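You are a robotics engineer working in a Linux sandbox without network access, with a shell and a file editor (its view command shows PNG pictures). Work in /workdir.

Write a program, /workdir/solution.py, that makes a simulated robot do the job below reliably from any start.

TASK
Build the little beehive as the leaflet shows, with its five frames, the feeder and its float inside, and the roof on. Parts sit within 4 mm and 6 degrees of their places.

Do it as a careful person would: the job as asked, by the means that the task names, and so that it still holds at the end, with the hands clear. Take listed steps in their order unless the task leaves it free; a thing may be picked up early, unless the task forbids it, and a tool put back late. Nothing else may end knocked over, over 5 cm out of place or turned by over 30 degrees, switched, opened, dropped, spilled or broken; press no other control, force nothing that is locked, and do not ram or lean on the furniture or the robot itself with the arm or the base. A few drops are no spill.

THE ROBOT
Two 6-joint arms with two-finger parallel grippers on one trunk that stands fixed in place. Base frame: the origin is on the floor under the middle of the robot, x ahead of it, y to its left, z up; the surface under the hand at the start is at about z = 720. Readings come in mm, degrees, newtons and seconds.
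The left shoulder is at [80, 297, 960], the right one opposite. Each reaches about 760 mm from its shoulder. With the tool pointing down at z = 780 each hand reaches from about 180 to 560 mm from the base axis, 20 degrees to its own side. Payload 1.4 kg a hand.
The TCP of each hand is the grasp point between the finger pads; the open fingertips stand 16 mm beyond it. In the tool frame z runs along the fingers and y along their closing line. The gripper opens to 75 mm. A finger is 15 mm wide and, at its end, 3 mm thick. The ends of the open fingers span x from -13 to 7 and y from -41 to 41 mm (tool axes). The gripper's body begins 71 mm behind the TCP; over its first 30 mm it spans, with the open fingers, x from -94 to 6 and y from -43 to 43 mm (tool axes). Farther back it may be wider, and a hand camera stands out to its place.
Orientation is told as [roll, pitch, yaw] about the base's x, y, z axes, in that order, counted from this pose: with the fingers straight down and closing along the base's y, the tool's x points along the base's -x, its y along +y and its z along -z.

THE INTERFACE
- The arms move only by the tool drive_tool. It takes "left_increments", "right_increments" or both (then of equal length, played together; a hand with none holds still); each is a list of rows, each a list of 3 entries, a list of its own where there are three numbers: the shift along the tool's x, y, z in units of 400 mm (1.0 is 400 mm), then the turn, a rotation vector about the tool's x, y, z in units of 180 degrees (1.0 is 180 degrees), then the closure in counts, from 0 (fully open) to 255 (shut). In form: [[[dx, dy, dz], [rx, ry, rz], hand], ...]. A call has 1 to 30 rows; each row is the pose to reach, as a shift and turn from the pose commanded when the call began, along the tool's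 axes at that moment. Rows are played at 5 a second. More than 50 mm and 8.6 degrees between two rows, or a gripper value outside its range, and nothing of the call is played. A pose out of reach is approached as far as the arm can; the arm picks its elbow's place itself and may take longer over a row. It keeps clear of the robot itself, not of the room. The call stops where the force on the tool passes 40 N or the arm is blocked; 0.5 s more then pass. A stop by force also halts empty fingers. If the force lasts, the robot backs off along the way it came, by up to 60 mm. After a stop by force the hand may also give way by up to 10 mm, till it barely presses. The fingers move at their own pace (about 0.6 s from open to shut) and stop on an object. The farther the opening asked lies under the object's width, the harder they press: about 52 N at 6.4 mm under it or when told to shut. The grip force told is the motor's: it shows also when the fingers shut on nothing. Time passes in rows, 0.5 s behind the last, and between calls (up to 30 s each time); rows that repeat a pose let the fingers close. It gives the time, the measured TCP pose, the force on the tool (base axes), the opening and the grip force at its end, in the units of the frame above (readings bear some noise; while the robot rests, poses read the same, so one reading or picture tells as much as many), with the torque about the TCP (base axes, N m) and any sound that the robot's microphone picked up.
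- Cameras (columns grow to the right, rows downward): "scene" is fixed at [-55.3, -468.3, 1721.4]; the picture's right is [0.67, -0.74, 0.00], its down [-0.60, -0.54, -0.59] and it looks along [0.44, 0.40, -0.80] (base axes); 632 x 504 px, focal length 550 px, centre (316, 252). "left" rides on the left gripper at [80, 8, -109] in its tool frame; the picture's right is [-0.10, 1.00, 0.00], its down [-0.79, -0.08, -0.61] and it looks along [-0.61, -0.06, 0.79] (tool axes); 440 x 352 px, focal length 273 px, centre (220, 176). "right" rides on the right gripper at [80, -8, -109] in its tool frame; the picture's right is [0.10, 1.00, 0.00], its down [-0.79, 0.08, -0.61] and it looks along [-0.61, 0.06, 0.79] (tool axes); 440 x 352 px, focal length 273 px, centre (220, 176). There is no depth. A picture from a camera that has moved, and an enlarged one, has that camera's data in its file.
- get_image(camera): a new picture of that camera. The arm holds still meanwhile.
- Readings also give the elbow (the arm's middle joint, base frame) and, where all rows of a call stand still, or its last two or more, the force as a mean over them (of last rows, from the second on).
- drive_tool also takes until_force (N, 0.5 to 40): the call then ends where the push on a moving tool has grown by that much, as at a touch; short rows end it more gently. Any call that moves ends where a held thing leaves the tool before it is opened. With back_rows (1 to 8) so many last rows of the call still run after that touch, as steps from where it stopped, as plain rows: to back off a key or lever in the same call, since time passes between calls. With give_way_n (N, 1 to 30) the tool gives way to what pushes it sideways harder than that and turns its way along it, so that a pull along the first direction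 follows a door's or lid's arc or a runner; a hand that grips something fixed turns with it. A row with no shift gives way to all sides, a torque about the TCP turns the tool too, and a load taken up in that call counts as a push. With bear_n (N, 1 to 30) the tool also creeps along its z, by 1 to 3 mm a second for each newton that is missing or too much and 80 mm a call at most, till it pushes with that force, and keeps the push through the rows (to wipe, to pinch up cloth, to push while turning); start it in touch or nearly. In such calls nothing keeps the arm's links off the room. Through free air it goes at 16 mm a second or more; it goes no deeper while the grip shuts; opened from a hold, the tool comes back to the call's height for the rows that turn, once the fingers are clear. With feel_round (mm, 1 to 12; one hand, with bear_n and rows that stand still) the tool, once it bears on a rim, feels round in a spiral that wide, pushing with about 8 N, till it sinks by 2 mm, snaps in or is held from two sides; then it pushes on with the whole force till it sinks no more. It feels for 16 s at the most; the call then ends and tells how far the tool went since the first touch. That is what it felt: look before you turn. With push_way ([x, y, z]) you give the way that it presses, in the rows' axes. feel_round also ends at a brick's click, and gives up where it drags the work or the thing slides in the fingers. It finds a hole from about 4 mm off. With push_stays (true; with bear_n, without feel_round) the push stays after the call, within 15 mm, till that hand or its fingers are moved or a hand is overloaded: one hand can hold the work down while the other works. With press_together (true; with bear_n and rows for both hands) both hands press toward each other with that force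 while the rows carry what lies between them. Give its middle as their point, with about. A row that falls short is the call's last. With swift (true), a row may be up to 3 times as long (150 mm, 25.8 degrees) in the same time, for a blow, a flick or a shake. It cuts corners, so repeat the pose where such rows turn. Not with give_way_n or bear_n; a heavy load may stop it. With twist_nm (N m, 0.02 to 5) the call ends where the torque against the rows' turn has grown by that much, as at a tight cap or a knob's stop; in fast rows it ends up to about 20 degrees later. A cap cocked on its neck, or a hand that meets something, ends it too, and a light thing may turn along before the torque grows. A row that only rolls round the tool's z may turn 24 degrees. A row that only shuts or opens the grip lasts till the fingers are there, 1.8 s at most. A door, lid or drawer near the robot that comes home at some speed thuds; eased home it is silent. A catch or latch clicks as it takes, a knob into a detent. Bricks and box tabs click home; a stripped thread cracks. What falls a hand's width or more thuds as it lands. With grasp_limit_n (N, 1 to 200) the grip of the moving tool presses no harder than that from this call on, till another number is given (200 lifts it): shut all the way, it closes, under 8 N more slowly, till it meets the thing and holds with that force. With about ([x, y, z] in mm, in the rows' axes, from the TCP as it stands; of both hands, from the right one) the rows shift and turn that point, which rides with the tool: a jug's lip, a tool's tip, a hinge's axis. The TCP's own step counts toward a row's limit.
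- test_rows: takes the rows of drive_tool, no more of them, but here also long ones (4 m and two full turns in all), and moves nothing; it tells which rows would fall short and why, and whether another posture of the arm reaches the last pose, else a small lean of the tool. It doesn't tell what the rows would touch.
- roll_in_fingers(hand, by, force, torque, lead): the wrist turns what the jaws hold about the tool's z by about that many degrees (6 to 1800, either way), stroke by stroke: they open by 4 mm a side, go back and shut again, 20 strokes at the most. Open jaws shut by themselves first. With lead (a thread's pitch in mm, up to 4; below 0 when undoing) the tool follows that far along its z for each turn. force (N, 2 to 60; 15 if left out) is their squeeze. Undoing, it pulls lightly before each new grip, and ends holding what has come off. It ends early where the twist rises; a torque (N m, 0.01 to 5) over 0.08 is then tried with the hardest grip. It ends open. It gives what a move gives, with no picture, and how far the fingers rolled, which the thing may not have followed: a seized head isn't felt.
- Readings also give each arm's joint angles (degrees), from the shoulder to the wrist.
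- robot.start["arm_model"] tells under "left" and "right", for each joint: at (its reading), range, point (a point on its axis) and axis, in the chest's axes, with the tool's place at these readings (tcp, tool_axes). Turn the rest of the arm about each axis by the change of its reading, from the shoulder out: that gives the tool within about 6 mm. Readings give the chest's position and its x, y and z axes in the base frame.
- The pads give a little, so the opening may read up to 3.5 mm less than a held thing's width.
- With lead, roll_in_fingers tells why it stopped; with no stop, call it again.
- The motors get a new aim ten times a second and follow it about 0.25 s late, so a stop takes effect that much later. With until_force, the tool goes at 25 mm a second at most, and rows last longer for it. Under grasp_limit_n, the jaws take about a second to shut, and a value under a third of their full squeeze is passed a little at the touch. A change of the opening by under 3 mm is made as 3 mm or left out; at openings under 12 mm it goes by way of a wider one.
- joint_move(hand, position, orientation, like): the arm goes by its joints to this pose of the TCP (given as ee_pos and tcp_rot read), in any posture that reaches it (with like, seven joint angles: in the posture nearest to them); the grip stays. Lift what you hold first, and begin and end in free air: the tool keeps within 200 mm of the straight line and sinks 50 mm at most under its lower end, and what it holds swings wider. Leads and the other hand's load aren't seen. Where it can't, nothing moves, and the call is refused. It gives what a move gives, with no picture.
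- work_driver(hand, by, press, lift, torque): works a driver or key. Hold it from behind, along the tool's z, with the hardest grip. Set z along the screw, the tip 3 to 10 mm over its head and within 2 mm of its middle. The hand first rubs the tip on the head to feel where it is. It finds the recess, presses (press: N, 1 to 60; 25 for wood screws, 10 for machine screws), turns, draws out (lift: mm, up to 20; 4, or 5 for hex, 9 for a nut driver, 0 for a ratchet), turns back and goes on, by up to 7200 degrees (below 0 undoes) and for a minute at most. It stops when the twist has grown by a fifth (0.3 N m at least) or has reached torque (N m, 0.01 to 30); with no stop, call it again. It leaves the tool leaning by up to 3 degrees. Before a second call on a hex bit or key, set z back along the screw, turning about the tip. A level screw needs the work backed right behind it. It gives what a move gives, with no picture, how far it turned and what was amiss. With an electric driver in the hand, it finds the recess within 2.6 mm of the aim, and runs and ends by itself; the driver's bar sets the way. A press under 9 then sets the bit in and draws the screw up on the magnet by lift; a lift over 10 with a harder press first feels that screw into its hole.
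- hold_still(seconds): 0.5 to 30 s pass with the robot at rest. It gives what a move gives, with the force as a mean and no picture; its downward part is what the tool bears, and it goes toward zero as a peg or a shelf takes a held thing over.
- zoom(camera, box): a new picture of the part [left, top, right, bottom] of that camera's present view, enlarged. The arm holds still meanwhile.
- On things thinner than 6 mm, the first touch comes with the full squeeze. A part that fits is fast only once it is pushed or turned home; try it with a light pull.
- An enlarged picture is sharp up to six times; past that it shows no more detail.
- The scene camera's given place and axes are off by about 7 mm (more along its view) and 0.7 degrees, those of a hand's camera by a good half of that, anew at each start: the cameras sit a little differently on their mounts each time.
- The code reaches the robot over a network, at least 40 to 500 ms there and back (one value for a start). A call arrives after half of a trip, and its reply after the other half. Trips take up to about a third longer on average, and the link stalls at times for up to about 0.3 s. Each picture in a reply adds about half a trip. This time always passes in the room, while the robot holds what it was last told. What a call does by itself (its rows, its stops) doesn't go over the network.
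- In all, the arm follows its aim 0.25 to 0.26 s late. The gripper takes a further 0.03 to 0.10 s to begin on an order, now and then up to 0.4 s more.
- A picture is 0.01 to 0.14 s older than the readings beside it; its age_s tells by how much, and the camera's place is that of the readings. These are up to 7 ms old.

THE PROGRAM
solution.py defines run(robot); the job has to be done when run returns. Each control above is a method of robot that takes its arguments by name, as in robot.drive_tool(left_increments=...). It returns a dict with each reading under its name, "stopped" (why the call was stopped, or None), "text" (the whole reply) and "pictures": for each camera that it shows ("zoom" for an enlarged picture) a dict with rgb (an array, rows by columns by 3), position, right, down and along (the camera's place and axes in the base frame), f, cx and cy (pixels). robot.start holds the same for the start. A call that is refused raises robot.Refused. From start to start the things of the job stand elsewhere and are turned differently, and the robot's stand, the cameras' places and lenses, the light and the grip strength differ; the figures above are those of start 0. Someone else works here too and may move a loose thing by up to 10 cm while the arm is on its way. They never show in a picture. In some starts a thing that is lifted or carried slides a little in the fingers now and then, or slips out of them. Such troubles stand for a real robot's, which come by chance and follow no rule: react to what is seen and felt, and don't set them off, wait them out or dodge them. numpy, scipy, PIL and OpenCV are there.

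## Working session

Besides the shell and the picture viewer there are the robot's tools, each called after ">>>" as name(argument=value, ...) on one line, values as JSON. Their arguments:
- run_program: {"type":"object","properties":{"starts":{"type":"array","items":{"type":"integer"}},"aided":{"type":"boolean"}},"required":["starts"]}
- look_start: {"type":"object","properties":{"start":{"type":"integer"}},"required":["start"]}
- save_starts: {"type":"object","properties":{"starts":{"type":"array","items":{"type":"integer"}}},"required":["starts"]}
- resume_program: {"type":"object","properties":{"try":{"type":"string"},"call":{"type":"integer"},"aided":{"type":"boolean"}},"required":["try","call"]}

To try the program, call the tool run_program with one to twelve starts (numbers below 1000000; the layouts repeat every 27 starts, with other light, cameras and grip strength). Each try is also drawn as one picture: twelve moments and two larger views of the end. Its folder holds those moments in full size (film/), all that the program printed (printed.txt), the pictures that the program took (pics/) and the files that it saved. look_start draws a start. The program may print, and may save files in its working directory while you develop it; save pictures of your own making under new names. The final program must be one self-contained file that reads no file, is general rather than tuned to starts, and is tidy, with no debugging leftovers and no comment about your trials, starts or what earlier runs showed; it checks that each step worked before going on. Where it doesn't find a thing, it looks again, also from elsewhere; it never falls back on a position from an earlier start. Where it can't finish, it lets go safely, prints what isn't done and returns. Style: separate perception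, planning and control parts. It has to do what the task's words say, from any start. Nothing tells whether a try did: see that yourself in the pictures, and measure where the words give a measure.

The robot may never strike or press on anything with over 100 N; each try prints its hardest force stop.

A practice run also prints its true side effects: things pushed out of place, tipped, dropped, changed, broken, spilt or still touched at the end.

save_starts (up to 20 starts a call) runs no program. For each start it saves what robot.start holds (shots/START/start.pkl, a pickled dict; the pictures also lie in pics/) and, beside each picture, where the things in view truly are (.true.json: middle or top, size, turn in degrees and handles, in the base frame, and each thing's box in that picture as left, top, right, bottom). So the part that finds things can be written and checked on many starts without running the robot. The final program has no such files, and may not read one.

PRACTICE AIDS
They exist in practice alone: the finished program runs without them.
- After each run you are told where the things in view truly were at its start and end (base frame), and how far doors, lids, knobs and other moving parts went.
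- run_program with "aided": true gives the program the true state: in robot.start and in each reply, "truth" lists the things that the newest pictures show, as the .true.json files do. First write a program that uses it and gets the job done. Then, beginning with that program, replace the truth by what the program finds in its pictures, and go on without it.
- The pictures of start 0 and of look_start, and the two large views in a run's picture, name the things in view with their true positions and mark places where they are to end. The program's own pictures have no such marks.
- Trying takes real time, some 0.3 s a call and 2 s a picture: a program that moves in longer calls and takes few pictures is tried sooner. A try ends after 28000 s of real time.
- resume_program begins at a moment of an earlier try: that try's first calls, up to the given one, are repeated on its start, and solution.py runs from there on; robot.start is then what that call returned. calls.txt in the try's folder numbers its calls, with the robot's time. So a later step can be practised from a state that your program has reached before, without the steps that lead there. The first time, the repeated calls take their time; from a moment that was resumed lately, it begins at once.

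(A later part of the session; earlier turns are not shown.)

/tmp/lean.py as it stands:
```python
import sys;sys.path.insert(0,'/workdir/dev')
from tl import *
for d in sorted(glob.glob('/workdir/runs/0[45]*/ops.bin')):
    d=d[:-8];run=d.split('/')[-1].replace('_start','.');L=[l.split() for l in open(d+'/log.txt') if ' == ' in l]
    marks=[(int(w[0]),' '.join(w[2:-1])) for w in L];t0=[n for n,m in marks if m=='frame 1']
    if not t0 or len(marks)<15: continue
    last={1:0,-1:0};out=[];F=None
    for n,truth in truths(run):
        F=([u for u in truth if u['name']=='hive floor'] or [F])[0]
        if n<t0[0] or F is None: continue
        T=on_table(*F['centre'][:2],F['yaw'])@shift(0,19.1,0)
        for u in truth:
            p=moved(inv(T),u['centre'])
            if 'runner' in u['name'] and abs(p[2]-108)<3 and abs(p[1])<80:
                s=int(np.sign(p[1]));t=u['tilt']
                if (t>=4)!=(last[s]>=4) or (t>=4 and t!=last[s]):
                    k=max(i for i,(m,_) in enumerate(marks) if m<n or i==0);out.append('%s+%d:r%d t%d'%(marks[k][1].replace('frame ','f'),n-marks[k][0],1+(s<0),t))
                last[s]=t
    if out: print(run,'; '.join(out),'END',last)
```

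```bash
cd /workdir; export OMP_NUM_THREADS=1; timeout 500 python3 /tmp/lean.py; grep -H "lean runner" runs/059_*/log.txt | head -60
```

```text
044.136 runner 2+32:r1 t6; f1+13:r1 t0; f4+36:r1 t4; f4+40:r1 t1; feeder+45:r1 t4; feeder+49:r1 t1 END {1: 0, -1: 0}
044.137 runner 2+39:r2 t6; runner 2+39:r1 t5; f1+13:r1 t0; f1+24:r2 t0 END {1: 0, -1: 0}
044.138 runner 2+33:r2 t5; f1+16:r2 t0; f1+62:r2 t4; f1+62:r2 t3; f2+40:r2 t4; f2+44:r2 t1; f3+40:r2 t4; f3+44:r2 t1 END {1: 0, -1: 0}
044.139 runner 2+25:r2 t6; f1+16:r2 t0; f1+53:r2 t5; f1+57:r2 t0; f2+29:r2 t5; f2+33:r2 t0; f2+33:r1 t4; f3+35:r2 t5; f3+35:r1 t0; f3+39:r2 t0; f3+39:r1 t4; f4+34:r1 t3; f4+38:r1 t4; f5+38:r1 t3; cork+26:r1 t4 END {1: 4, -1: 0}
044.140 f3+29:r2 t4; f3+33:r2 t0 END {1: 0, -1: 0}
044.143 runner 2+25:r2 t6; f1+16:r2 t0; f1+46:r2 t5; f1+50:r2 t0; f3+32:r2 t4; f3+36:r2 t0 END {1: 1, -1: 0}
044.144 runner 2+25:r2 t6; f1+17:r2 t0; f1+51:r2 t5; f1+55:r2 t0; f1+55:r1 t5; f2+33:r2 t5; f2+33:r1 t1; f2+37:r2 t0; f2+37:r1 t5; f3+34:r2 t5; f3+34:r1 t1; f3+38:r2 t0; f3+38:r1 t4; feeder+35:r1 t3; feeder+39:r1 t4 END {1: 4, -1: 0}
044.145 runner 2+27:r2 t5; runner 2+27:r1 t6; f1+25:r1 t0; f1+38:r2 t0; f1+82:r1 t5; f4+46:r1 t2; f5+26:r2 t4; f5+29:r2 t3; feeder+51:r1 t5; feeder+55:r1 t3; crown board+35:r1 t4 END {1: 4, -1: 0}
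044.147 runner 2+24:r2 t6; f1+16:r2 t0 END {1: 0, -1: 0}
044.148 f1+42:r2 t4; f1+46:r2 t3; f2+30:r2 t5; f3+40:r2 t4; f4+31:r2 t0; f4+34:r2 t4; f4+38:r2 t2 END {1: 0, -1: 1}
046.162 f5+45:r1 t4; f5+49:r1 t0 END {1: 0, -1: 0}
046.164 runner 2+30:r2 t6; runner 2+30:r1 t6; f1+17:r1 t0; f1+30:r2 t0; f3+33:r2 t4; f3+37:r2 t0 END {1: 0, -1: 0}
046.165 runner 2+35:r1 t5; f1+15:r1 t0; f3+29:r2 t4; f3+33:r2 t1 END {1: 0, -1: 0}
046.166 runner 2+28:r2 t6; runner 2+28:r1 t5; f1+15:r1 t0; f1+28:r2 t0; f1+62:r2 t5; f1+66:r2 t0; f1+66:r1 t4; f2+32:r1 t0; f2+35:r2 t6; f2+39:r2 t0; f3+39:r2 t5; f3+43:r2 t3; f5+38:r2 t4; f5+42:r2 t0; cork+23:r1 t4; cork+36:r1 t3 END {1: 3, -1: 0}
046.167 runner 2+24:r2 t6; f1+16:r2 t0 END {1: 0, -1: 0}
046.168 runner 2+24:r2 t6; f1+18:r2 t0; f1+51:r2 t4; f1+55:r2 t2; f2+33:r2 t5; f2+37:r2 t0; f3+31:r2 t4; f3+35:r2 t3; f4+32:r2 t4; f4+36:r2 t2; f5+36:r2 t4; f5+40:r2 t0; feeder+37:r1 t4; feeder+41:r1 t3 END {1: 3, -1: 0}
046.169 runner 2+24:r2 t6; f1+16:r2 t0 END {1: 2, -1: 0}
046.170 runner 2+25:r2 t6; f1+16:r2 t0; f1+48:r2 t6; f1+52:r2 t4; f2+43:r2 t5; f2+47:r2 t1; f4+35:r2 t4; f4+39:r2 t0 END {1: 0, -1: 2}
046.173 runner 2+25:r2 t6; f1+18:r2 t0; f1+52:r2 t5; f1+56:r2 t0; f2+32:r2 t5; f2+36:r2 t0 END {1: 3, -1: 0}
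046.175 f1+47:r2 t4; f1+51:r2 t3; f2+35:r2 t5; f2+39:r2 t1; f3+42:r2 t4; f3+46:r2 t0; f4+29:r2 t4; f4+33:r2 t1 END {1: 0, -1: 0}
050.168 f4+34:r2 t4; f4+38:r2 t0; f5+54:r2 t4; f5+58:r2 t0 END {1: 0, -1: 0}
050.170 runner 2+25:r2 t6; f1+16:r2 t0; f1+52:r2 t5; f1+56:r2 t2; f2+43:r2 t5; f2+47:r2 t2 END {1: 0, -1: 1}
050.172 runner 2+24:r2 t6; f1+16:r2 t0 END {1: 1, -1: 0}
050.194 runner 2+24:r2 t6; f1+16:r2 t0 END {1: 1, -1: 0}
050.196 runner 2+36:r2 t6; f1+18:r2 t0 END {1: 1, -1: 0}
050.198 runner 2+25:r2 t6; f1+18:r2 t0; f1+49:r2 t5; f1+53:r2 t2; f2+32:r2 t5; f2+36:r2 t0; f3+33:r2 t5; f3+37:r2 t0 END {1: 3, -1: 0}
050.202 runner 2+27:r1 t6; f1+17:r1 t0; f1+53:r2 t5; f2+30:r2 t3; f2+33:r2 t6; f2+37:r2 t5; f3+27:r2 t4; f3+30:r2 t6; f3+34:r2 t5; f4+41:r2 t6; f4+45:r2 t0; f5+36:r2 t5; f5+40:r2 t3; feeder+29:r2 t4; feeder+33:r2 t3 END {1: 0, -1: 2}
050.216 runner 2+24:r1 t6; f1+13:r1 t0; f4+42:r2 t4; f4+46:r2 t0 END {1: 1, -1: 0}
050.217 runner 2+24:r2 t5; f1+16:r2 t0; f5+36:r1 t4; f5+40:r1 t0; feeder+36:r1 t4; feeder+40:r1 t0 END {1: 0, -1: 2}
050.218 runner 2+24:r1 t6; f1+13:r1 t0; f4+34:r2 t4; f4+38:r2 t0 END {1: 1, -1: 0}
050.219 f2+30:r2 t5; f2+34:r2 t0; f3+32:r2 t5; f3+36:r2 t0 END {1: 0, -1: 1}
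051.193 f1+36:r2 t4; f1+40:r2 t0; f2+42:r2 t6; f2+46:r2 t3; f3+29:r2 t6; f3+33:r2 t3; f4+37:r2 t5; f4+41:r2 t4; f5+37:r2 t5; f5+41:r2 t4; feeder+44:r2 t5; feeder+48:r2 t4; crown board+25:r2 t5; cork+23:r2 t4 END {1: 0, -1: 4}
051.194 runner 2+33:r2 t5; f1+16:r2 t0 END {1: 0, -1: 0}
051.195 f1+36:r2 t4; f1+40:r2 t0; f2+35:r2 t4; f2+39:r2 t0; f4+43:r2 t4; f4+47:r2 t0; f5+34:r2 t4; f5+38:r2 t0 END {1: 0, -1: 0}
051.197 runner 2+27:r2 t6; f1+16:r2 t0; f1+49:r2 t5; f1+53:r2 t0; f1+53:r1 t4; f2+31:r1 t3 END {1: 0, -1: 0}
051.199 runner 2+35:r2 t6; f1+16:r2 t0 END {1: 0, -1: 0}
051.201 f1+47:r2 t5; f2+35:r2 t6; f2+39:r2 t4; f3+30:r2 t6; f3+34:r2 t0; f4+42:r2 t4; f4+45:r2 t3 END {1: 3, -1: 0}
051.220 runner 2+34:r2 t6; f1+19:r2 t0; f1+53:r2 t5; f1+57:r2 t3; f2+43:r2 t4; f3+27:r2 t0; f3+30:r2 t5; f3+30:r2 t4; f3+34:r2 t0 END {1: 2, -1: 0}
051.223 runner 2+32:r2 t6; runner 2+32:r1 t6; f1+13:r1 t0; f1+30:r2 t0 END {1: 0, -1: 0}
052.225 runner 2+28:r2 t6; f1+18:r2 t0; f1+48:r2 t5; f1+52:r2 t0; f1+52:r1 t4; f2+29:r1 t3; f2+32:r2 t5; f2+36:r2 t0; f2+36:r1 t4; f3+27:r1 t3; f3+33:r2 t6; f3+37:r2 t0 END {1: 2, -1: 0}
052.226 runner 2+31:r2 t6; runner 2+31:r1 t6; f1+25:r1 t0; f1+40:r2 t0; f2+24:r1 t4; f2+27:r1 t3; f5+47:r1 t4; f5+51:r1 t1; feeder+33:r1 t4; feeder+37:r1 t1 END {1: 1, -1: 0}
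052.227 f2+35:r2 t4; f2+39:r2 t0; f3+69:r2 t4; f3+73:r2 t2 END {1: 0, -1: 0}
052.228 runner 2+24:r1 t6; f1+13:r1 t0; f1+49:r2 t4; f1+53:r2 t0; f2+33:r2 t4; f2+37:r2 t3; f3+31:r2 t4; f3+35:r2 t0; f5+41:r1 t4; f5+45:r1 t0 END {1: 0, -1: 0}
052.229 runner 2+28:r2 t5; f1+16:r2 t0; f1+49:r2 t5; f1+53:r2 t4; f2+33:r2 t6; f2+37:r2 t4; f3+29:r2 t0; f3+32:r2 t5; f3+36:r2 t0; f4+39:r2 t5; f4+43:r2 t0 END {1: 0, -1: 2}
052.243 runner 2+38:r1 t6; f1+13:r1 t0; f1+54:r2 t6; f1+58:r2 t4; f2+35:r2 t5; f2+38:r2 t4; f2+41:r2 t6; f2+45:r2 t3; f3+32:r2 t5; f3+32:r2 t6; f3+36:r2 t3; f4+33:r2 t6; f4+37:r2 t3; f5+32:r2 t5; f5+35:r2 t4; f5+41:r2 t3; feeder+30:r1 t5; feeder+34:r1 t0; crown board+31:r2 t4 END {1: 0, -1: 4}
052.245 runner 2+33:r1 t6; f1+13:r1 t0; f5+44:r2 t4; f5+48:r2 t0 END {1: 0, -1: 0}
052.246 runner 2+42:r2 t6; f1+16:r2 t0; f3+34:r2 t5; f3+38:r2 t2 END {1: 0, -1: 0}
052.247 f3+36:r2 t4; f3+40:r2 t0; f4+40:r2 t4; f4+44:r2 t0; f5+47:r2 t4; f5+51:r2 t0 END {1: 2, -1: 0}
052.248 runner 2+27:r1 t6; f1+13:r1 t0 END {1: 0, -1: 0}
052.249 runner 2+29:r1 t6; f1+13:r1 t0 END {1: 0, -1: 0}
059.312 runner 2+30:r2 t6; runner 2+30:r1 t6; f1+16:r1 t0; f1+29:r2 t4; f1+59:r2 t0; f1+62:r2 t5; f1+66:r2 t0; f1+66:r1 t4; f2+29:r1 t2; f3+35:r1 t5; f3+38:r1 t3; f3+47:r1 t5; f3+51:r1 t3; f4+33:r1 t5; f4+37:r1 t1; feeder+40:r1 t4; feeder+44:r1 t1 END {1: 0, -1: 2}
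059.313 f1+53:r2 t6; f4+45:r2 t5; f5+26:r2 t6; f5+29:r2 t5; feeder+35:r2 t6; feeder+39:r2 t5; float+74:r2 t6; float+78:r2 t5; cork+36:r2 t6 END {1: 0, -1: 6}
059.316 runner 2+24:r2 t5; f1+16:r2 t0; f3+36:r2 t4; f3+40:r2 t2 END {1: 1, -1: 0}
059.317 runner 2+36:r2 t5; f1+16:r2 t0; f2+65:r1 t4; f2+69:r1 t1 END {1: 0, -1: 0}
059.318 runner 2+27:r1 t6; f1+13:r1 t0; f1+51:r2 t4; f1+55:r2 t0; f3+42:r1 t4; f3+42:r1 t5; f3+46:r1 t2; f5+29:r1 t4; f5+33:r1 t2; feeder+33:r1 t4; feeder+37:r1 t2 END {1: 2, -1: 0}
059.319 runner 2+27:r2 t6; f1+16:r2 t0; float+99:r2 t4; float+103:r2 t0 END {1: 0, -1: 0}
059.320 runner 2+34:r2 t6; runner 2+34:r1 t6; f1+14:r1 t0; f1+25:r2 t0; f1+56:r2 t5; f1+60:r2 t0; f2+36:r2 t6; f2+40:r2 t4; f3+30:r2 t5; f3+34:r2 t0; f3+34:r1 t4; f4+30:r2 t6; f4+30:r1 t1; f4+34:r2 t3; f5+34:r2 t6; f5+38:r2 t3; feeder+42:r2 t4; feeder+45:r2 t3 END {1: 0, -1: 3}
059.42 f1+50:r2 t4; f1+54:r2 t2; f2+33:r2 t4; f2+37:r2 t0 END {1: 0, -1: 1}
059.43 runner 2+24:r2 t5; runner 2+24:r1 t6; f1+21:r1 t0; f1+42:r2 t0; f2+41:r1 t5; f2+45:r1 t0; f3+36:r1 t4; f3+40:r1 t0; f5+30:r1 t4; f5+34:r1 t2 END {1: 1, -1: 0}
059.46 f1+38:r2 t4; f1+42:r2 t2; f2+34:r2 t4; f2+38:r2 t2; f3+38:r2 t4; f3+42:r2 t0 END {1: 0, -1: 0}
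runs/059_start312/log.txt:349 lean runner 1 5.0
runs/059_start312/log.txt:362 lean runner 1 0.6
runs/059_start312/log.txt:365 lean runner 2 5.4
runs/059_start312/log.txt:375 lean runner 2 2.1
runs/059_start313/log.txt:362 lean runner 1 1.1
runs/059_start313/log.txt:365 lean runner 2 3.2
runs/059_start313/log.txt:375 lean runner 2 0.5
runs/059_start313/log.txt:658 lean runner 1 0.6
runs/059_start313/log.txt:661 lean runner 2 4.6
runs/059_start314/log.txt:402 lean runner 1 1.0
runs/059_start314/log.txt:405 lean runner 2 0.5
runs/059_start315/log.txt:387 lean runner 1 1.7
runs/059_start315/log.txt:390 lean runner 2 0.4
runs/059_start316/log.txt:348 lean runner 1 1.2
runs/059_start316/log.txt:351 lean runner 2 4.8
runs/059_start316/log.txt:361 lean runner 2 0.5
runs/059_start317/log.txt:428 lean runner 1 0.1
runs/059_start317/log.txt:431 lean runner 2 4.9
runs/059_start317/log.txt:441 lean runner 2 0.8
runs/059_start318/log.txt:356 lean runner 1 5.1
runs/059_start318/log.txt:366 lean runner 1 0.8
runs/059_start318/log.txt:369 lean runner 2 0.8
runs/059_start319/log.txt:402 lean runner 1 1.4
runs/059_start319/log.txt:405 lean runner 2 5.1
runs/059_start319/log.txt:415 lean runner 2 0.6
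runs/059_start319/log.txt:706 lean runner 1 1.6
runs/059_start319/log.txt:709 lean runner 2 0.9
runs/059_start320/log.txt:374 lean runner 1 5.0
runs/059_start320/log.txt:385 lean runner 1 0.5
runs/059_start320/log.txt:388 lean runner 2 5.2
runs/059_start320/log.txt:396 lean runner 2 0.3
runs/059_start42/log.txt:371 lean runner 1 1.8
runs/059_start42/log.txt:374 lean runner 2 0.3
runs/059_start43/log.txt:400 lean runner 1 5.8
runs/059_start43/log.txt:410 lean runner 1 4.3
runs/059_start43/log.txt:418 lean runner 1 0.2
runs/059_start43/log.txt:421 lean runner 2 4.9
runs/059_start43/log.txt:429 lean runner 2 3.2
runs/059_start43/log.txt:439 lean runner 2 0.5
runs/059_start46/log.txt:353 lean runner 1 1.2
runs/059_start46/log.txt:356 lean runner 2 0.4
```

```bash
cd /workdir; cat src/ma_scout.py; cat src/m3_belief.py
```

```text
from m9_hand import *

# ======================================================================================
# Control 2: moving the cameras, to find things and to learn the arms' errors
# ======================================================================================


def bearing_from(side, target):
    return np.arctan2(*(target - SHOULDER[side])[1::-1]) / DEG


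class Scout:
    # Spots (x, y) of the bench that the left hand searches; the right hand takes their mirror images.
    LOOKOUTS = ((420, 350), (430, 680), (400, 60), (240, 400), (240, 80), (520, 200))

    def __init__(self, belief, eyes, hands):
        self.belief, self.eyes, self.hands = belief, eyes, hands
        self.elbow_room = Space.ARM_GAP + 17

    def park(self, side):
        if self.hands[side].load is None and gap(self.hands[side].pose, PARKED[side])[0] > 30:
            self.hands[side].travel(PARKED[side])

    def _go_to_first(self, side, tools, keep_off=()):
        """Takes a hand to the first of these poses that is well clear, also of some more shapes; tells whether there was one."""
        hand = self.hands[side]
        space, tries = hand.space(), 0
        for tool in tools:
            points = space.points(tool)
            clear = clearance(points, space.fixed, 30) >= 30 and clearance(points, keep_off, self.elbow_room) >= self.elbow_room
            if tries < 12 and clear and space.room(tool) > 17:
                if tool is hand.pose:
                    return True
                tries += 1
                if space.route(hand.pose, tool):
                    with contextlib.suppress(Blocked):
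                        hand.travel(tool)
                        return True
        return False

    def turn_to(self, side, target, distance, elevation, bearing=None):
        """Points a hand's camera at a place; tells whether it could."""
        return self._go_to_first(side, viewpoints(self.belief, side, target, distance, elevation, bearing)[:150])

    def search(self, camera, wanted, around=None):
        """Takes a picture, corrects the belief by it, and searches it for those of the wanted things that are lost."""
        picture = self.eyes.take(camera, around)
        self.eyes.explain([picture])
        for thing in wanted:
            if thing.lost:
                self.eyes.find(picture, thing)

    def confirm(self, thing, side=None, elevation=60, aside=0):
        """Looks at a thing from near by; a loose thing that doesn't show there is lost again."""
        side = side or SIDES[int(thing.middle[1] < 0)]
        distance = 300 if thing.name in SMALL else 380
        if self.turn_to(side, thing.middle, distance, elevation - 15 * thing.fallen, bearing_from(side, thing.middle) + aside):
            picture = self.eyes.take(side)
            if self.belief.family(thing) == [self.belief.things["floor"]]:
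                self.eyes.settle_front(picture, thing)
            if self.eyes.explain([picture], [thing]).denies(self.belief.family(thing)):
                self.belief.lose(thing)
                self.eyes.find(picture, thing)
            if thing.fallen and not thing.lost:  # only an enlarged picture tells which way up it lies
                picture = self.eyes.take(side, surrounds(thing, 25))
                self.belief.lose(thing)
                thing.fallen = not self.eyes.find(picture, thing)

    def locate(self, wanted):
        """Searches for lost things: with the fixed camera, then with the hands' cameras from ever other places."""
        unsure = [thing for thing in wanted if thing.lost]
        free = [side for side in SIDES if self.hands[side].load is None]
        for side in free:
            self.park(side)
        views = [("scene", None, 0)] + [(side, np.array([x, y * (1 if side == "left" else -1), TABLE + 20.0]), aside)
                                        for aside in (0, 60, -60) for x, y in self.LOOKOUTS for side in free]
        for camera, spot, aside in views:
            if spot is None or self.turn_to(camera, spot, 400, 62, bearing_from(camera, spot) + aside):
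                self.search(camera, unsure)
            for thing in list(unsure):
                if not thing.lost:
                    self.confirm(thing, None if len(free) == 2 else free[0])
                    if not thing.lost:
                        unsure.remove(thing)
            if not unsure:
                return
        raise Lost("can't find: " + ", ".join(thing.name for thing in unsure))

    def _keep(self, camera, around=None):
        """A picture that has corrected the belief and stays of use when its camera has moved on."""
        picture = self.eyes.take(camera, around)
        self.eyes.explain([picture])
        picture.camera = Standpoint(picture.camera)
        return picture

    def trace(self, thing, likely):
        """Searches for a part from a rack that has fallen, in pictures from ever more sides."""
        spot = np.r_[thing.middle[:2], TABLE + 40]
        nearer = SIDES[int(spot[1] < 0)]
        for side in SIDES:
            self.park(side)
        pictures = [self._keep("scene", spot + 170 * np.array([(1, 1, 0.3), (-1, -1, -0.3), (1, -1, 0), (-1, 1, 0)]))]
        for side, distance, aside in ((nearer, 400, 60), (nearer, 520, 100), (other_side(nearer), 520, 40)):
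            self.park(other_side(side))
            self.hands[side].grip(75)
            for elevation, bearing in ((80, 0), (50, aside), (50, -aside)):
                if self.turn_to(side, spot, distance, elevation, bearing_from(side, spot) + bearing):
                    pictures.append(self._keep(side))
            if Tumble(self.belief, thing, pictures, surroundings(self.belief)[1:]).find(self.eyes, likely):
                log("NOTE traced", thing.name, thing.middle, "tilt %.0f" % (np.arccos(thing.pose[2, 2]) / DEG))
                return
        raise Lost(f"can't find the {thing.name}")

    def survey(self):
        """Finds everything, then looks from more sides till both arms' errors are well known."""
        things = self.belief.things
        for stage in STAGES:
            self.locate([things[name] for name in stage])
        for side, rack in (("left", "wall rack"), ("right", "frame rack")):
            self.park(other_side(side))
            for name, elevation, aside in (("floor", 70, 60), (rack, 50, -50), ("floor", 45, -30)):
                self.confirm(things[name], side, elevation, aside)
        self.park("right")
        self.eyes.measure_platform()

    def watch(self, side, stage, keep_off):
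        """Sets a hand where its camera best sees a part go in, out of the way of these shapes; else parks it."""
        hand = self.hands[side]
        hand.grip(75)
        tools = viewpoints(self.belief, side, stage.middle, 400, 35)
        for corner in HAND_CORNERS[::3]:
            places = (tools @ np.r_[corner, 1])[:, :3]
            apart = [shape.distance(moved(inv(T), places)) for shape, T in keep_off + hand.space().other_arm]
            tools = tools[np.min(apart, axis=0) > self.elbow_room]
        tools = list(tools[::max(1, len(tools) // 160)])
        ratings = [stage.vagueness((tool @ hand.model.mount)[:3, 3]) for tool in tools]
        uv, depth = self.eyes.picture_from(side, self.eyes.lenses[side]).project(stage.middle)
        if 300 < depth < 560 and np.abs(uv - (220, 100)).max() < 65:
            tools, ratings = tools + [hand.pose], ratings + [0.8 * stage.vagueness(hand.model.camera.pose[:3, 3])]
        if self._go_to_first(side, [tools[k] for k in np.argsort(ratings)], keep_off):
            log("watch", side, "%.2f best %.2f scene %.2f" % (stage.vagueness(hand.model.camera.pose[:3, 3]), min(ratings), stage.vagueness(self.belief.cameras["scene"].pose[:3, 3])))
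            return True
        self.park(side)
        return False
from m2_shapes import *

# ======================================================================================
# Perception 1: the belief. One Kalman filter holds the poses of all things and cameras and
# the errors of both arms, so that every picture improves all of them.
# ======================================================================================


def spread(mm, degrees):
    """Standard deviations of a twist; each argument is one number or three."""
    return np.r_[np.broadcast_to(mm, 3), np.broadcast_to(degrees, 3) * DEG]


class Node:
    """A pose that is counted from a parent: another node, an arm's tool, or the base frame (None)."""

    def __init__(self, name, shape, parent, local, index):
        self.name, self.shape, self.parent, self.local, self.index = name, shape, parent, local, index
        self.lost = self.fallen = False

    @property
    def pose(self):
        return self.local if self.parent is None else self.parent.pose @ self.local

    @property
    def middle(self):
        return moved(self.pose, self.shape.middle)

    @property
    def corners(self):
        return moved(self.pose, self.shape.corners)

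    @property
    def line(self):
        """This node and the nodes that it rides on."""
        return [self] + (self.parent.line if isinstance(self.parent, Node) else [])

    def jacobian(self, size):
        J = np.zeros((6, size)) if self.parent is None else self.parent.jacobian(size)
        J[:, self.index] += adjoint(self.pose)
        return J


class ArmModel:
    """Where an arm truly is, given its reading: offsets, sag and backlash of its joints."""

    # Rows: fixed offset, sag under the hand's weight, backlash, and a rest that changes as the arm moves.
    EXPECTED = np.array([[0] * 6, [0, 0.4, 0, 1.5, 2.0, 1.0], [0, 0, 0, 0.1, 0.1, 0.05], [0] * 6])
    SPREAD = np.array([[2.0] * 6, [0, 0.8, 0.8, 1.2, 1.5, 1.5], [0, 0.05, 0.05, 0.08, 0.08, 0.08], [0.11] + [0.08] * 5])
    PAN_PLAY = 0.16
    HAND_MASS_AT = (-40, 0, -110)
    USUAL_LEVERS = np.array([0, 1.3, 1.1, 0.25, 0, 0])

    def __init__(self, belief, side, reading, mount):
        self.side, self.name = side, side
        self.base = belief.add_node(side + " base", None, None, shift(*SHOULDER[side]), spread(5, 1.0))
        self.errors, self.index = self.EXPECTED.copy(), belief.add_states(self.SPREAD.ravel())
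        self.mount = mount
        self.camera = belief.add_node(side + " camera", None, self, mount, spread(3, 0.4))
        self.reading, self.opening = reading, 75.0
        self.refresh()

    def refresh(self):
        angles = joint_angles(self.side, self.reading)
        self.levers = self._levers(angles)
        self.links = link_poses(self.base.pose, angles + (self.levers * self.errors).sum(0))
        self.pose = self.links[-1]

    def _levers(self, angles):
        """How much each kind of error counts in each joint in this posture."""
        links = link_poses(np.eye(4), angles)
        mass = moved(links[-1], self.HAND_MASS_AT)
        torque = np.array([(mass - T[:3, 3])[:2] @ T[1::-1, "xyz".index(axis)].dot(np.diag([1, -1])) for T, (_, axis) in zip(links, JOINTS)])
        return np.array([np.ones(6), torque / 300, np.tanh(torque / 3), np.ones(6)])

    def _true_angles(self, tools):
        return joint_angles(self.side, shift(*SHOULDER[self.side]) @ inv(self.base.pose) @ np.asarray(tools))

    def command_for(self, tool):
        """The reading at which the tool truly stands at this pose."""
        angles = true = self._true_angles(tool)
        for _ in range(2):
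            angles = true - (self._levers(angles) * self.errors).sum(0)
        return tool_at(self.side, angles)

    def slack(self, tools):
        """How many degrees the tightest joint has left at one true tool pose or many."""
        true = self._true_angles(tools)
        return np.minimum(slack(true - self.errors[0] - self.USUAL_LEVERS * self.errors[1]), slack(true) + 3)

    def jacobian(self, size):
        J = self.base.jacobian(size)
        axes = np.array([adjoint(T)[:, 3 + "xyz".index(axis)] for T, (_, axis) in zip(self.links, JOINTS)]).T
        J[:, self.index] += np.tile(axes, 4) * self.levers.ravel() * DEG
        return J

    def shapes(self):
        return hand_shapes(self.pose, self.opening) + [(shape, self.links[k]) for k, shape in LINKS.items()]


def camera_pose(picture):
    T = shift(*picture["position"])
    u, _, v = np.linalg.svd(np.array([picture["right"], picture["down"], picture["along"]]).T)
    T[:3, :3] = u @ v
    return T


def tool_reading(reply, side):
    return pose_from_reading(reply[side + "_ee_pos"], reply[side + "_tcp_rot"])


class Belief:
    IN_RACK = spread((0.7, 0.3, 0.2), (0.3, 0.05, 0.1))

    def __init__(self, start):
        self.cov = np.zeros((0, 0))
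        self.nodes, self.things, self.arms = [], {}, {}
        pictures = start["pictures"]
        self.cameras = {"scene": self.add_node("scene camera", None, None, camera_pose(pictures["scene"]), spread(6, 0.6))}
        for side in SIDES:
            reading = tool_reading(start, side)
            self.arms[side] = ArmModel(self, side, reading, inv(reading) @ camera_pose(pictures[side]))
            self.cameras[side] = self.arms[side].camera
        self._pin([self.cameras["scene"]] + [arm.base for arm in self.arms.values()])
        self.things["platform"] = self.add_node("platform", PLATFORM, None, np.eye(4), spread((5, 0, 0), 0))
        for name in (*RACKS, *LOOSE):
            root = self.things[name] = self.add_node(name, SHAPES[name], None, np.eye(4), np.zeros(6))
            root.lost = True
            for part, kind, _ in RACKS.get(name, ()):
                self.things[part] = self.add_node(part, SHAPES[kind], root, SLOTS[part][1], self.IN_RACK)

    def _pin(self, nodes):
        """Pictures tell only how things stand to each other, so these nodes' mean place on the floor is taken as given."""
        D = sum((adjoint(shift(*-node.pose[:3, 3])) @ node.jacobian(len(self.cov)))[:2] for node in nodes)
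        self.cov -= self.cov @ D.T @ np.linalg.solve(D @ self.cov @ D.T, D @ self.cov)

    def add_states(self, deviations):
        old = len(self.cov)
        self.cov = np.pad(self.cov, (0, len(deviations)))
        self.cov[old:, old:] = np.diag(np.square(deviations))
        return slice(old, len(self.cov))

    def add_node(self, name, shape, parent, local, deviations):
        self.nodes.append(Node(name, shape, parent, local, self.add_states(deviations)))
        return self.nodes[-1]

    def known(self):
        return [thing for thing in self.things.values() if not any(node.lost for node in thing.line)]

    def in_racks(self):
        return [thing for thing in self.known() if thing.parent and thing.parent.name in RACKS]

    def family(self, thing):
        """The thing and all that rides on it."""
        return [other for other in self.things.values() if thing in other.line]

    def put(self, thing, parent, local, deviations):
        """Sets a thing at a new pose, forgetting what was known of it."""
        thing.parent, thing.local, thing.lost = parent, local, False
        self.cov[thing.index] = self.cov[:, thing.index] = 0
        self.loosen(thing, deviations)

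    def lose(self, thing, fallen=False):
        """The thing's place is no longer known, nor, if it has fallen, which way up it lies."""
        thing.lost, thing.fallen = True, thing.fallen or fallen

    def reframe(self, thing, shape, T):
        """From now on the thing is counted as this shape, which stands so in its present axes."""
        F = np.eye(len(self.cov))
        F[thing.index, thing.index] = adjoint(inv(T))
        self.cov, thing.shape, thing.local = F @ self.cov @ F.T, shape, thing.local @ T

    def loosen(self, node, deviations, frame=np.eye(4)):
        """The node may have moved by this much along and about a frame that is given in its own axes."""
        A = adjoint(frame)
        self.cov[node.index, node.index] += A @ np.diag(np.square(deviations)) @ A.T

    def loosen_alike(self, things, deviation):
        """These things may all have made the same shift, of about this vector (base frame) either way."""
        change = np.zeros(len(self.cov))
        for thing in things:
            change[thing.index][:3] = deviation @ thing.pose[:3, :3]
        self.cov += np.outer(change, change)

    def attach(self, thing, parent):
        """From now on the thing moves with this parent."""
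        F, pose = np.eye(len(self.cov)), thing.pose
        F[thing.index] = adjoint(inv(pose)) @ self.relative(thing, parent)
        self.cov = F @ self.cov @ F.T
        thing.parent, thing.local = parent, pose if parent is None else inv(parent.pose) @ pose

    def correct(self, change):
        for node in self.nodes:
            node.local = node.local @ step(change[node.index])
        for arm in self.arms.values():
            arm.errors = arm.errors + change[arm.index].reshape(4, 6)
            arm.refresh()

    def snapshot(self):
        return (self.cov.copy(), [(node.shape, node.parent, node.local, node.lost) for node in self.nodes],
                [arm.errors.copy() for arm in self.arms.values()])

    def restore(self, snapshot):
        self.cov = snapshot[0].copy()
        for node, state in zip(self.nodes, snapshot[1]):
            node.shape, node.parent, node.local, node.lost = state
        for arm, errors in zip(self.arms.values(), snapshot[2]):
            arm.errors = errors.copy()
            arm.refresh()

    def arm_moved(self, side, readings, opening, slow, jolt):
        """Follows an arm through these readings; jolt (degrees) is what a contact or a load may add."""
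        arm = self.arms[side]
        travel = np.diff(joint_angles(side, np.array([arm.reading, *readings])), axis=0)
        keep = np.exp(-np.abs(travel).sum(0) / 15 - 0.03 * (0.5 + np.abs(travel).sum()))
        play = arm.errors[3, 0]
        for pan in travel[:, 0]:
            play = np.clip(play - pan, -arm.PAN_PLAY, arm.PAN_PLAY)
        keep[0] = 0.8 * np.exp(-np.abs(travel[:, 0]).sum() / 0.4)
        arm.errors[3] *= keep
        arm.errors[3, 0] = 0.8 * play if slow else 0.0
        rest = slice(arm.index.stop - 6, arm.index.stop)
        self.cov[rest] *= keep[:, None]
        self.cov[:, rest] *= keep
        self.cov[rest, rest] += np.diag(arm.SPREAD[3] ** 2 * (1 - keep ** 2) + jolt ** 2)
        arm.reading, arm.opening = readings[-1], opening
        arm.refresh()

    def relative(self, thing, other):
        """How the thing's pose as seen from the other node (a twist in the base frame) changes with the states."""
        return thing.jacobian(len(self.cov)) - (0 if other is None else other.jacobian(len(self.cov)))

    def observe(self, thing, other, expected, deviations, frame=np.eye(4)):
        """The thing is known to stand so, counted from the other node; an infinite deviation says nothing."""
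        known = np.isfinite(deviations)
        A = adjoint(inv(frame))[known]
        D = A @ adjoint(inv(thing.pose)) @ self.relative(thing, other)
        gain = self.cov @ D.T @ np.linalg.inv(D @ self.cov @ D.T + np.diag(deviations[known] ** 2))
        self.correct(gain @ A @ twist_of(inv(thing.pose) @ other.pose @ expected))
        self.cov -= gain @ D @ self.cov
        self.cov = (self.cov + self.cov.T) / 2

    def doubt(self, thing, other):
        """Largest standard deviation (mm) of the thing's corners as seen from the other node."""
        D = adjoint(inv(thing.pose)) @ self.relative(thing, other)
        A = np.array([adjoint(shift(*-corner))[:3] for corner in thing.shape.corners]) @ D
        return float(np.sqrt(np.einsum("cin,nm,cim->ci", A, self.cov, A, optimize=True).max()))

    def robot_shapes(self):
        return TRUNK[1:] + [part for arm in self.arms.values() for part in arm.shapes()]
```

```bash
cd /workdir; cat dev/lab.py | head -150; grep -n " == " runs/059_start313/log.txt | head -30
```

```text
"harness for experiments: logs calls, saves overlays, checkpoints, records belief operations for offline replay"
from dbg import *
import builtins,time,os,traceback,io
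def log(*a):
    with open('log.txt' if LIVE[0] else '/dev/stdout','a') as o: print(ROBOT[0].n,*[' '.join('%.1f'%v for v in x) if isinstance(x,np.ndarray) else x for x in a],file=o)
builtins.log=log;builtins.tw=tw
from mc_build import *
import mc_build,mb_handle,sys
sys.modules['mb_build']=mc_build
mc_build.print=mb_handle.print=lambda *a:(log('PRINT',*a),LIVE[0] and builtins.print(ROBOT[0].n,*a))
READS=('head pan','joints allow','_mean force','stops so far','joints al','_ee_pos','_tcp_rot','_force:','_ft_torque','_grip_width','_joint','_elbow','time:','chest','truth')
class Logged:
    def __init__(s,robot): s.r=robot;s.n=0;s.start=robot.start;s.Refused=robot.Refused;s.truth=[];s.pics=0
    def __getattr__(s,k):
        f=getattr(s.r,k)
        def g(**a):
            s.n+=1;s.last=r=f(**a)
            if k=='drive_tool':
                s.truth=[];side='left' if 'left_increments' in a else 'right';extra=[l for l in r['text'].split('\n') if not any(w in l[:26] for w in READS) and l!=r['stopped']]
                with open('looks.txt','a') as o: print(s.n,'drive',side,len(a[side+'_increments']),r[side+'_ee_pos'],r[side+'_force'],r[side+'_grip_width'],r['stopped'] or '',extra,file=o)
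                if r['stopped'] or extra: log('!!',(r['stopped'] or '')[:110],extra)
            else: s.truth+=r.get('truth') or []
            return r
        return g
ROBOT=[None];DEPTH=[0];LIVE=[True]
class Names(pickle.Pickler):
    def persistent_id(s,o):
        if isinstance(o,Node): return ('node',o.name)
        if isinstance(o,ArmModel): return ('arm',o.name)
        if isinstance(o,Shape): return ('shape',next(k for k in SHAPES if SHAPES[k] is o))
        if isinstance(o,Picture): return ('pic',o.camera.name,cv2.imencode('.png',np.ascontiguousarray(o.rgb),[cv2.IMWRITE_PNG_COMPRESSION,1])[1].tobytes(),o.focal,tuple(o.centre),tuple(o.table_colour))
TRUE={'floor':'hive floor','end wall':'hive end wall','back wall':'hive back wall','front wall':'hive front wall','runner':'notched runner','frame':'comb frame','feeder':'syrup feeder','float':'feeder float','cork':'feed hole cork','roof':'hive roof'}
def true_error(belief,thing,truth):
    "estimated minus true place of the thing's middle in the hive, in the thing's axes"
    F=[u for u in truth if u['name']=='hive floor'];c=[np.array(u['centre']) for u in truth if u['name']==TRUE.get(KIND[thing.name],thing.name)]
    if not F or not c: return None
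    fl=belief.things['floor'];T=on_table(*F[0]['centre'][:2],F[0]['yaw'])@shift(0,19.1,0);L=inv(fl.pose)@thing.pose
    e=min((moved(L,thing.shape.middle)-moved(inv(T),p) for p in c),key=np.linalg.norm)
    return e@L[:3,:3] if np.linalg.norm(e)<25 else None
LASTF=[]
def true_place(B,s,truth):
    "true offset of a part from its place, in the hive's axes"
    F=[u for u in truth if u['name']=='hive floor'];c=[u for u in truth if u['name']==TRUE.get(KIND[s.name],s.name)]
    F=F or LASTF;LASTF[:]=F[:1]
    if not F or not c: return None
    T=on_table(*F[0]['centre'][:2],F[0]['yaw'])@shift(0,19.1,0);m=moved(s.place,(0,0,14) if s.name=='crown board' else SHAPES[KIND[s.name]].middle)
    u=min(c,key=lambda u:np.linalg.norm(moved(inv(T),u['centre'])-m))
    return np.r_[moved(inv(T),u['centre'])-m,(u['yaw']-F[0]['yaw']+45)%90-45,u['tilt']]
def pictures_seen(eyes,sight):
    n=ROBOT[0].n;os.makedirs('ov',exist_ok=True)
    f=sight
    for k,P in enumerate(f.pictures):
        m=n-len(f.pictures)+1+k
        cv2.imwrite(f'ov/{m:04d}.jpg',overlay(f,P,1.5 if P.size[0]<500 else 1.0444)[...,::-1],[cv2.IMWRITE_JPEG_QUALITY,90])
        with open('looks.txt','a') as o: print(m,P.camera.name,round(P.focal),' '.join(f'{t.name}:{q/c:.2f}/{c:.0f}' for t,q,c in zip(f.things,f.found[k],f.count[k]) if c>5),file=o)
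def recorded(cls,name):
    f=getattr(cls,name)
    def g(self,*a,**k):
        top=LIVE[0] and ROBOT[0] and not DEPTH[0]
        if top:
            with open('ops.bin','ab') as o: Names(o).dump((ROBOT[0].n,cls.__name__,name,a,k,ROBOT[0].truth if name in('explain','choose') else None))
        DEPTH[0]+=1
        try: r=f(self,*a,**k)
        finally: DEPTH[0]-=1
        if top and name=='explain' and OVERLAYS[0]: pictures_seen(self,r)
        if top and name=='choose' and OVERLAYS[0]: s=self.belief.snapshot();pictures_seen(self,Fit(self.belief,a[0]));self.belief.restore(s)
        return r
    setattr(cls,name,g)
OVERLAYS=[True]
for n in 'put lose loosen loosen_alike attach observe arm_moved reframe'.split(): recorded(Belief,n)
for n in 'explain find loosen settle_front choose measure_platform'.split(): recorded(Eyes,n)
def blame(b,sp,tool,full=False):
    pts=sp.points(tool);name=lambda f:next((t.name for t in b.things.values() if t.shape is f[0] and np.allclose(t.pose,f[1])),{id(POSTS):'posts',id(BACKDROP):'backdrop',id(TABLE_TOP[0]):'table'}.get(id(f[0]),'arm'))
    r,f=min(((clearance(pts,[f],30),f) for f in sp.fixed+sp.other_arm),key=lambda x:x[0]);k=f[0].distance(moved(inv(f[1]),pts)).argmin()
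    return name(f)+('/hand' if k<len(sp.bare_hand) else '/load' if k<len(sp.hand) else '/link')+(' %.1f at %s'%(r,moved(inv(tool),pts[k]).round()) if full else '')
def start_no(): return int(os.getcwd().split('start')[-1].split('_')[0])
def wire(B,r):
    for o in (B.eyes,*B.hands.values()): o.robot=r
def save(B,name):
    r=ROBOT[0];wire(B,None);pickle.dump((r.n,B),open(f'cp{r.n}.pkl','wb'));wire(B,r);log('==',name,'t=%.0f'%(time.time()-T0[0]))
def folder(run):
    "run: 23 or '23.4' (run.start)"
    a=str(run).split('.');return sorted(glob.glob('/workdir/runs/%03d_start%s'%(int(a[0]),a[1] if a[1:] else '*')))[0]
def checkpoint(run,call):
    n,B=pickle.load(open(folder(run)+'/cp%d.pkl'%call,'rb'))
    for t in B.belief.things.values():
        t.fallen=getattr(t,'fallen',False);same=[s for n,s in SHAPES.items() if t.name in SMALL and n.startswith(t.name) and np.allclose(s.bounds,t.shape.bounds,atol=.7) and np.allclose(s.points.mean(0),t.shape.points.mean(0),atol=1.5)]
        t.shape=PLATFORM if t.name=='platform' else same[0] if same else SHAPES[KIND.get(t.name,t.name)]
    for t in B.belief.nodes: t.fallen=getattr(t,'fallen',False)
    for h in B.hands.values(): h.force=np.zeros(3)
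    return B
def load(robot,path):
    B=checkpoint(*path);r=ROBOT[0]=Logged(robot);r.n=path[1];wire(B,r);T0[0]=time.time()
    return B
T0=[time.time()]
def begin(robot,resume=None):
    if resume: return load(robot,resume)
    B=Builder(Logged(robot));ROBOT[0]=B.eyes.robot;save(B,'start');B.scout.survey()
    L=true_layout(start_no())
    log('survey',' '.join('%s %.0f/%.0f;'%(n,gap(L[n],B.belief.things[n].pose)[0],(yaw_of(inv(L[n])@B.belief.things[n].pose)+(90 if n!='floor' else 180))%(180 if n!='floor' else 360)-(90 if n!='floor' else 180)) for n in L))
    return B
def main(robot,resume=None,until=None,first=None):
    B=begin(robot,resume)
    if first: first(B)
    for k,s in enumerate(ORDER):
        again=s in ORDER[:k]
        if resume and s.name in B.placed and not again: continue
        if not again: save(B,s.name)
        if s.name==until: break
        try: B.do(s)
        except Exception as e:
            log(traceback.format_exc());print(ROBOT[0].n,'FAILED',s.name,repr(e));save(B,'failed')
            for c in ('scene','left','right'): B.eyes.explain([B.eyes.take(c)])
            return
        if not again: log('TRUE',s.name,true_place(B,s,ROBOT[0].truth))
    B.leave()
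    print('done')
    return B
1:0 == start t=0
8:67 == end wall 1 t=267
28:142 == end wall 2 t=559
41:176 == back wall t=670
56:216 == front wall t=811
69:250 == entrance block t=944
81:288 == runner 1 t=1058
94:322 == runner 2 t=1194
108:359 == frame 1 t=1350
130:416 == frame 2 t=1536
145:456 == frame 3 t=1666
161:498 == frame 4 t=1812
178:543 == frame 5 t=1965
196:591 == feeder t=2133
211:630 == float t=2285
241:708 == crown board t=2546
254:739 == cork t=2670
266:775 == roof t=2793
```

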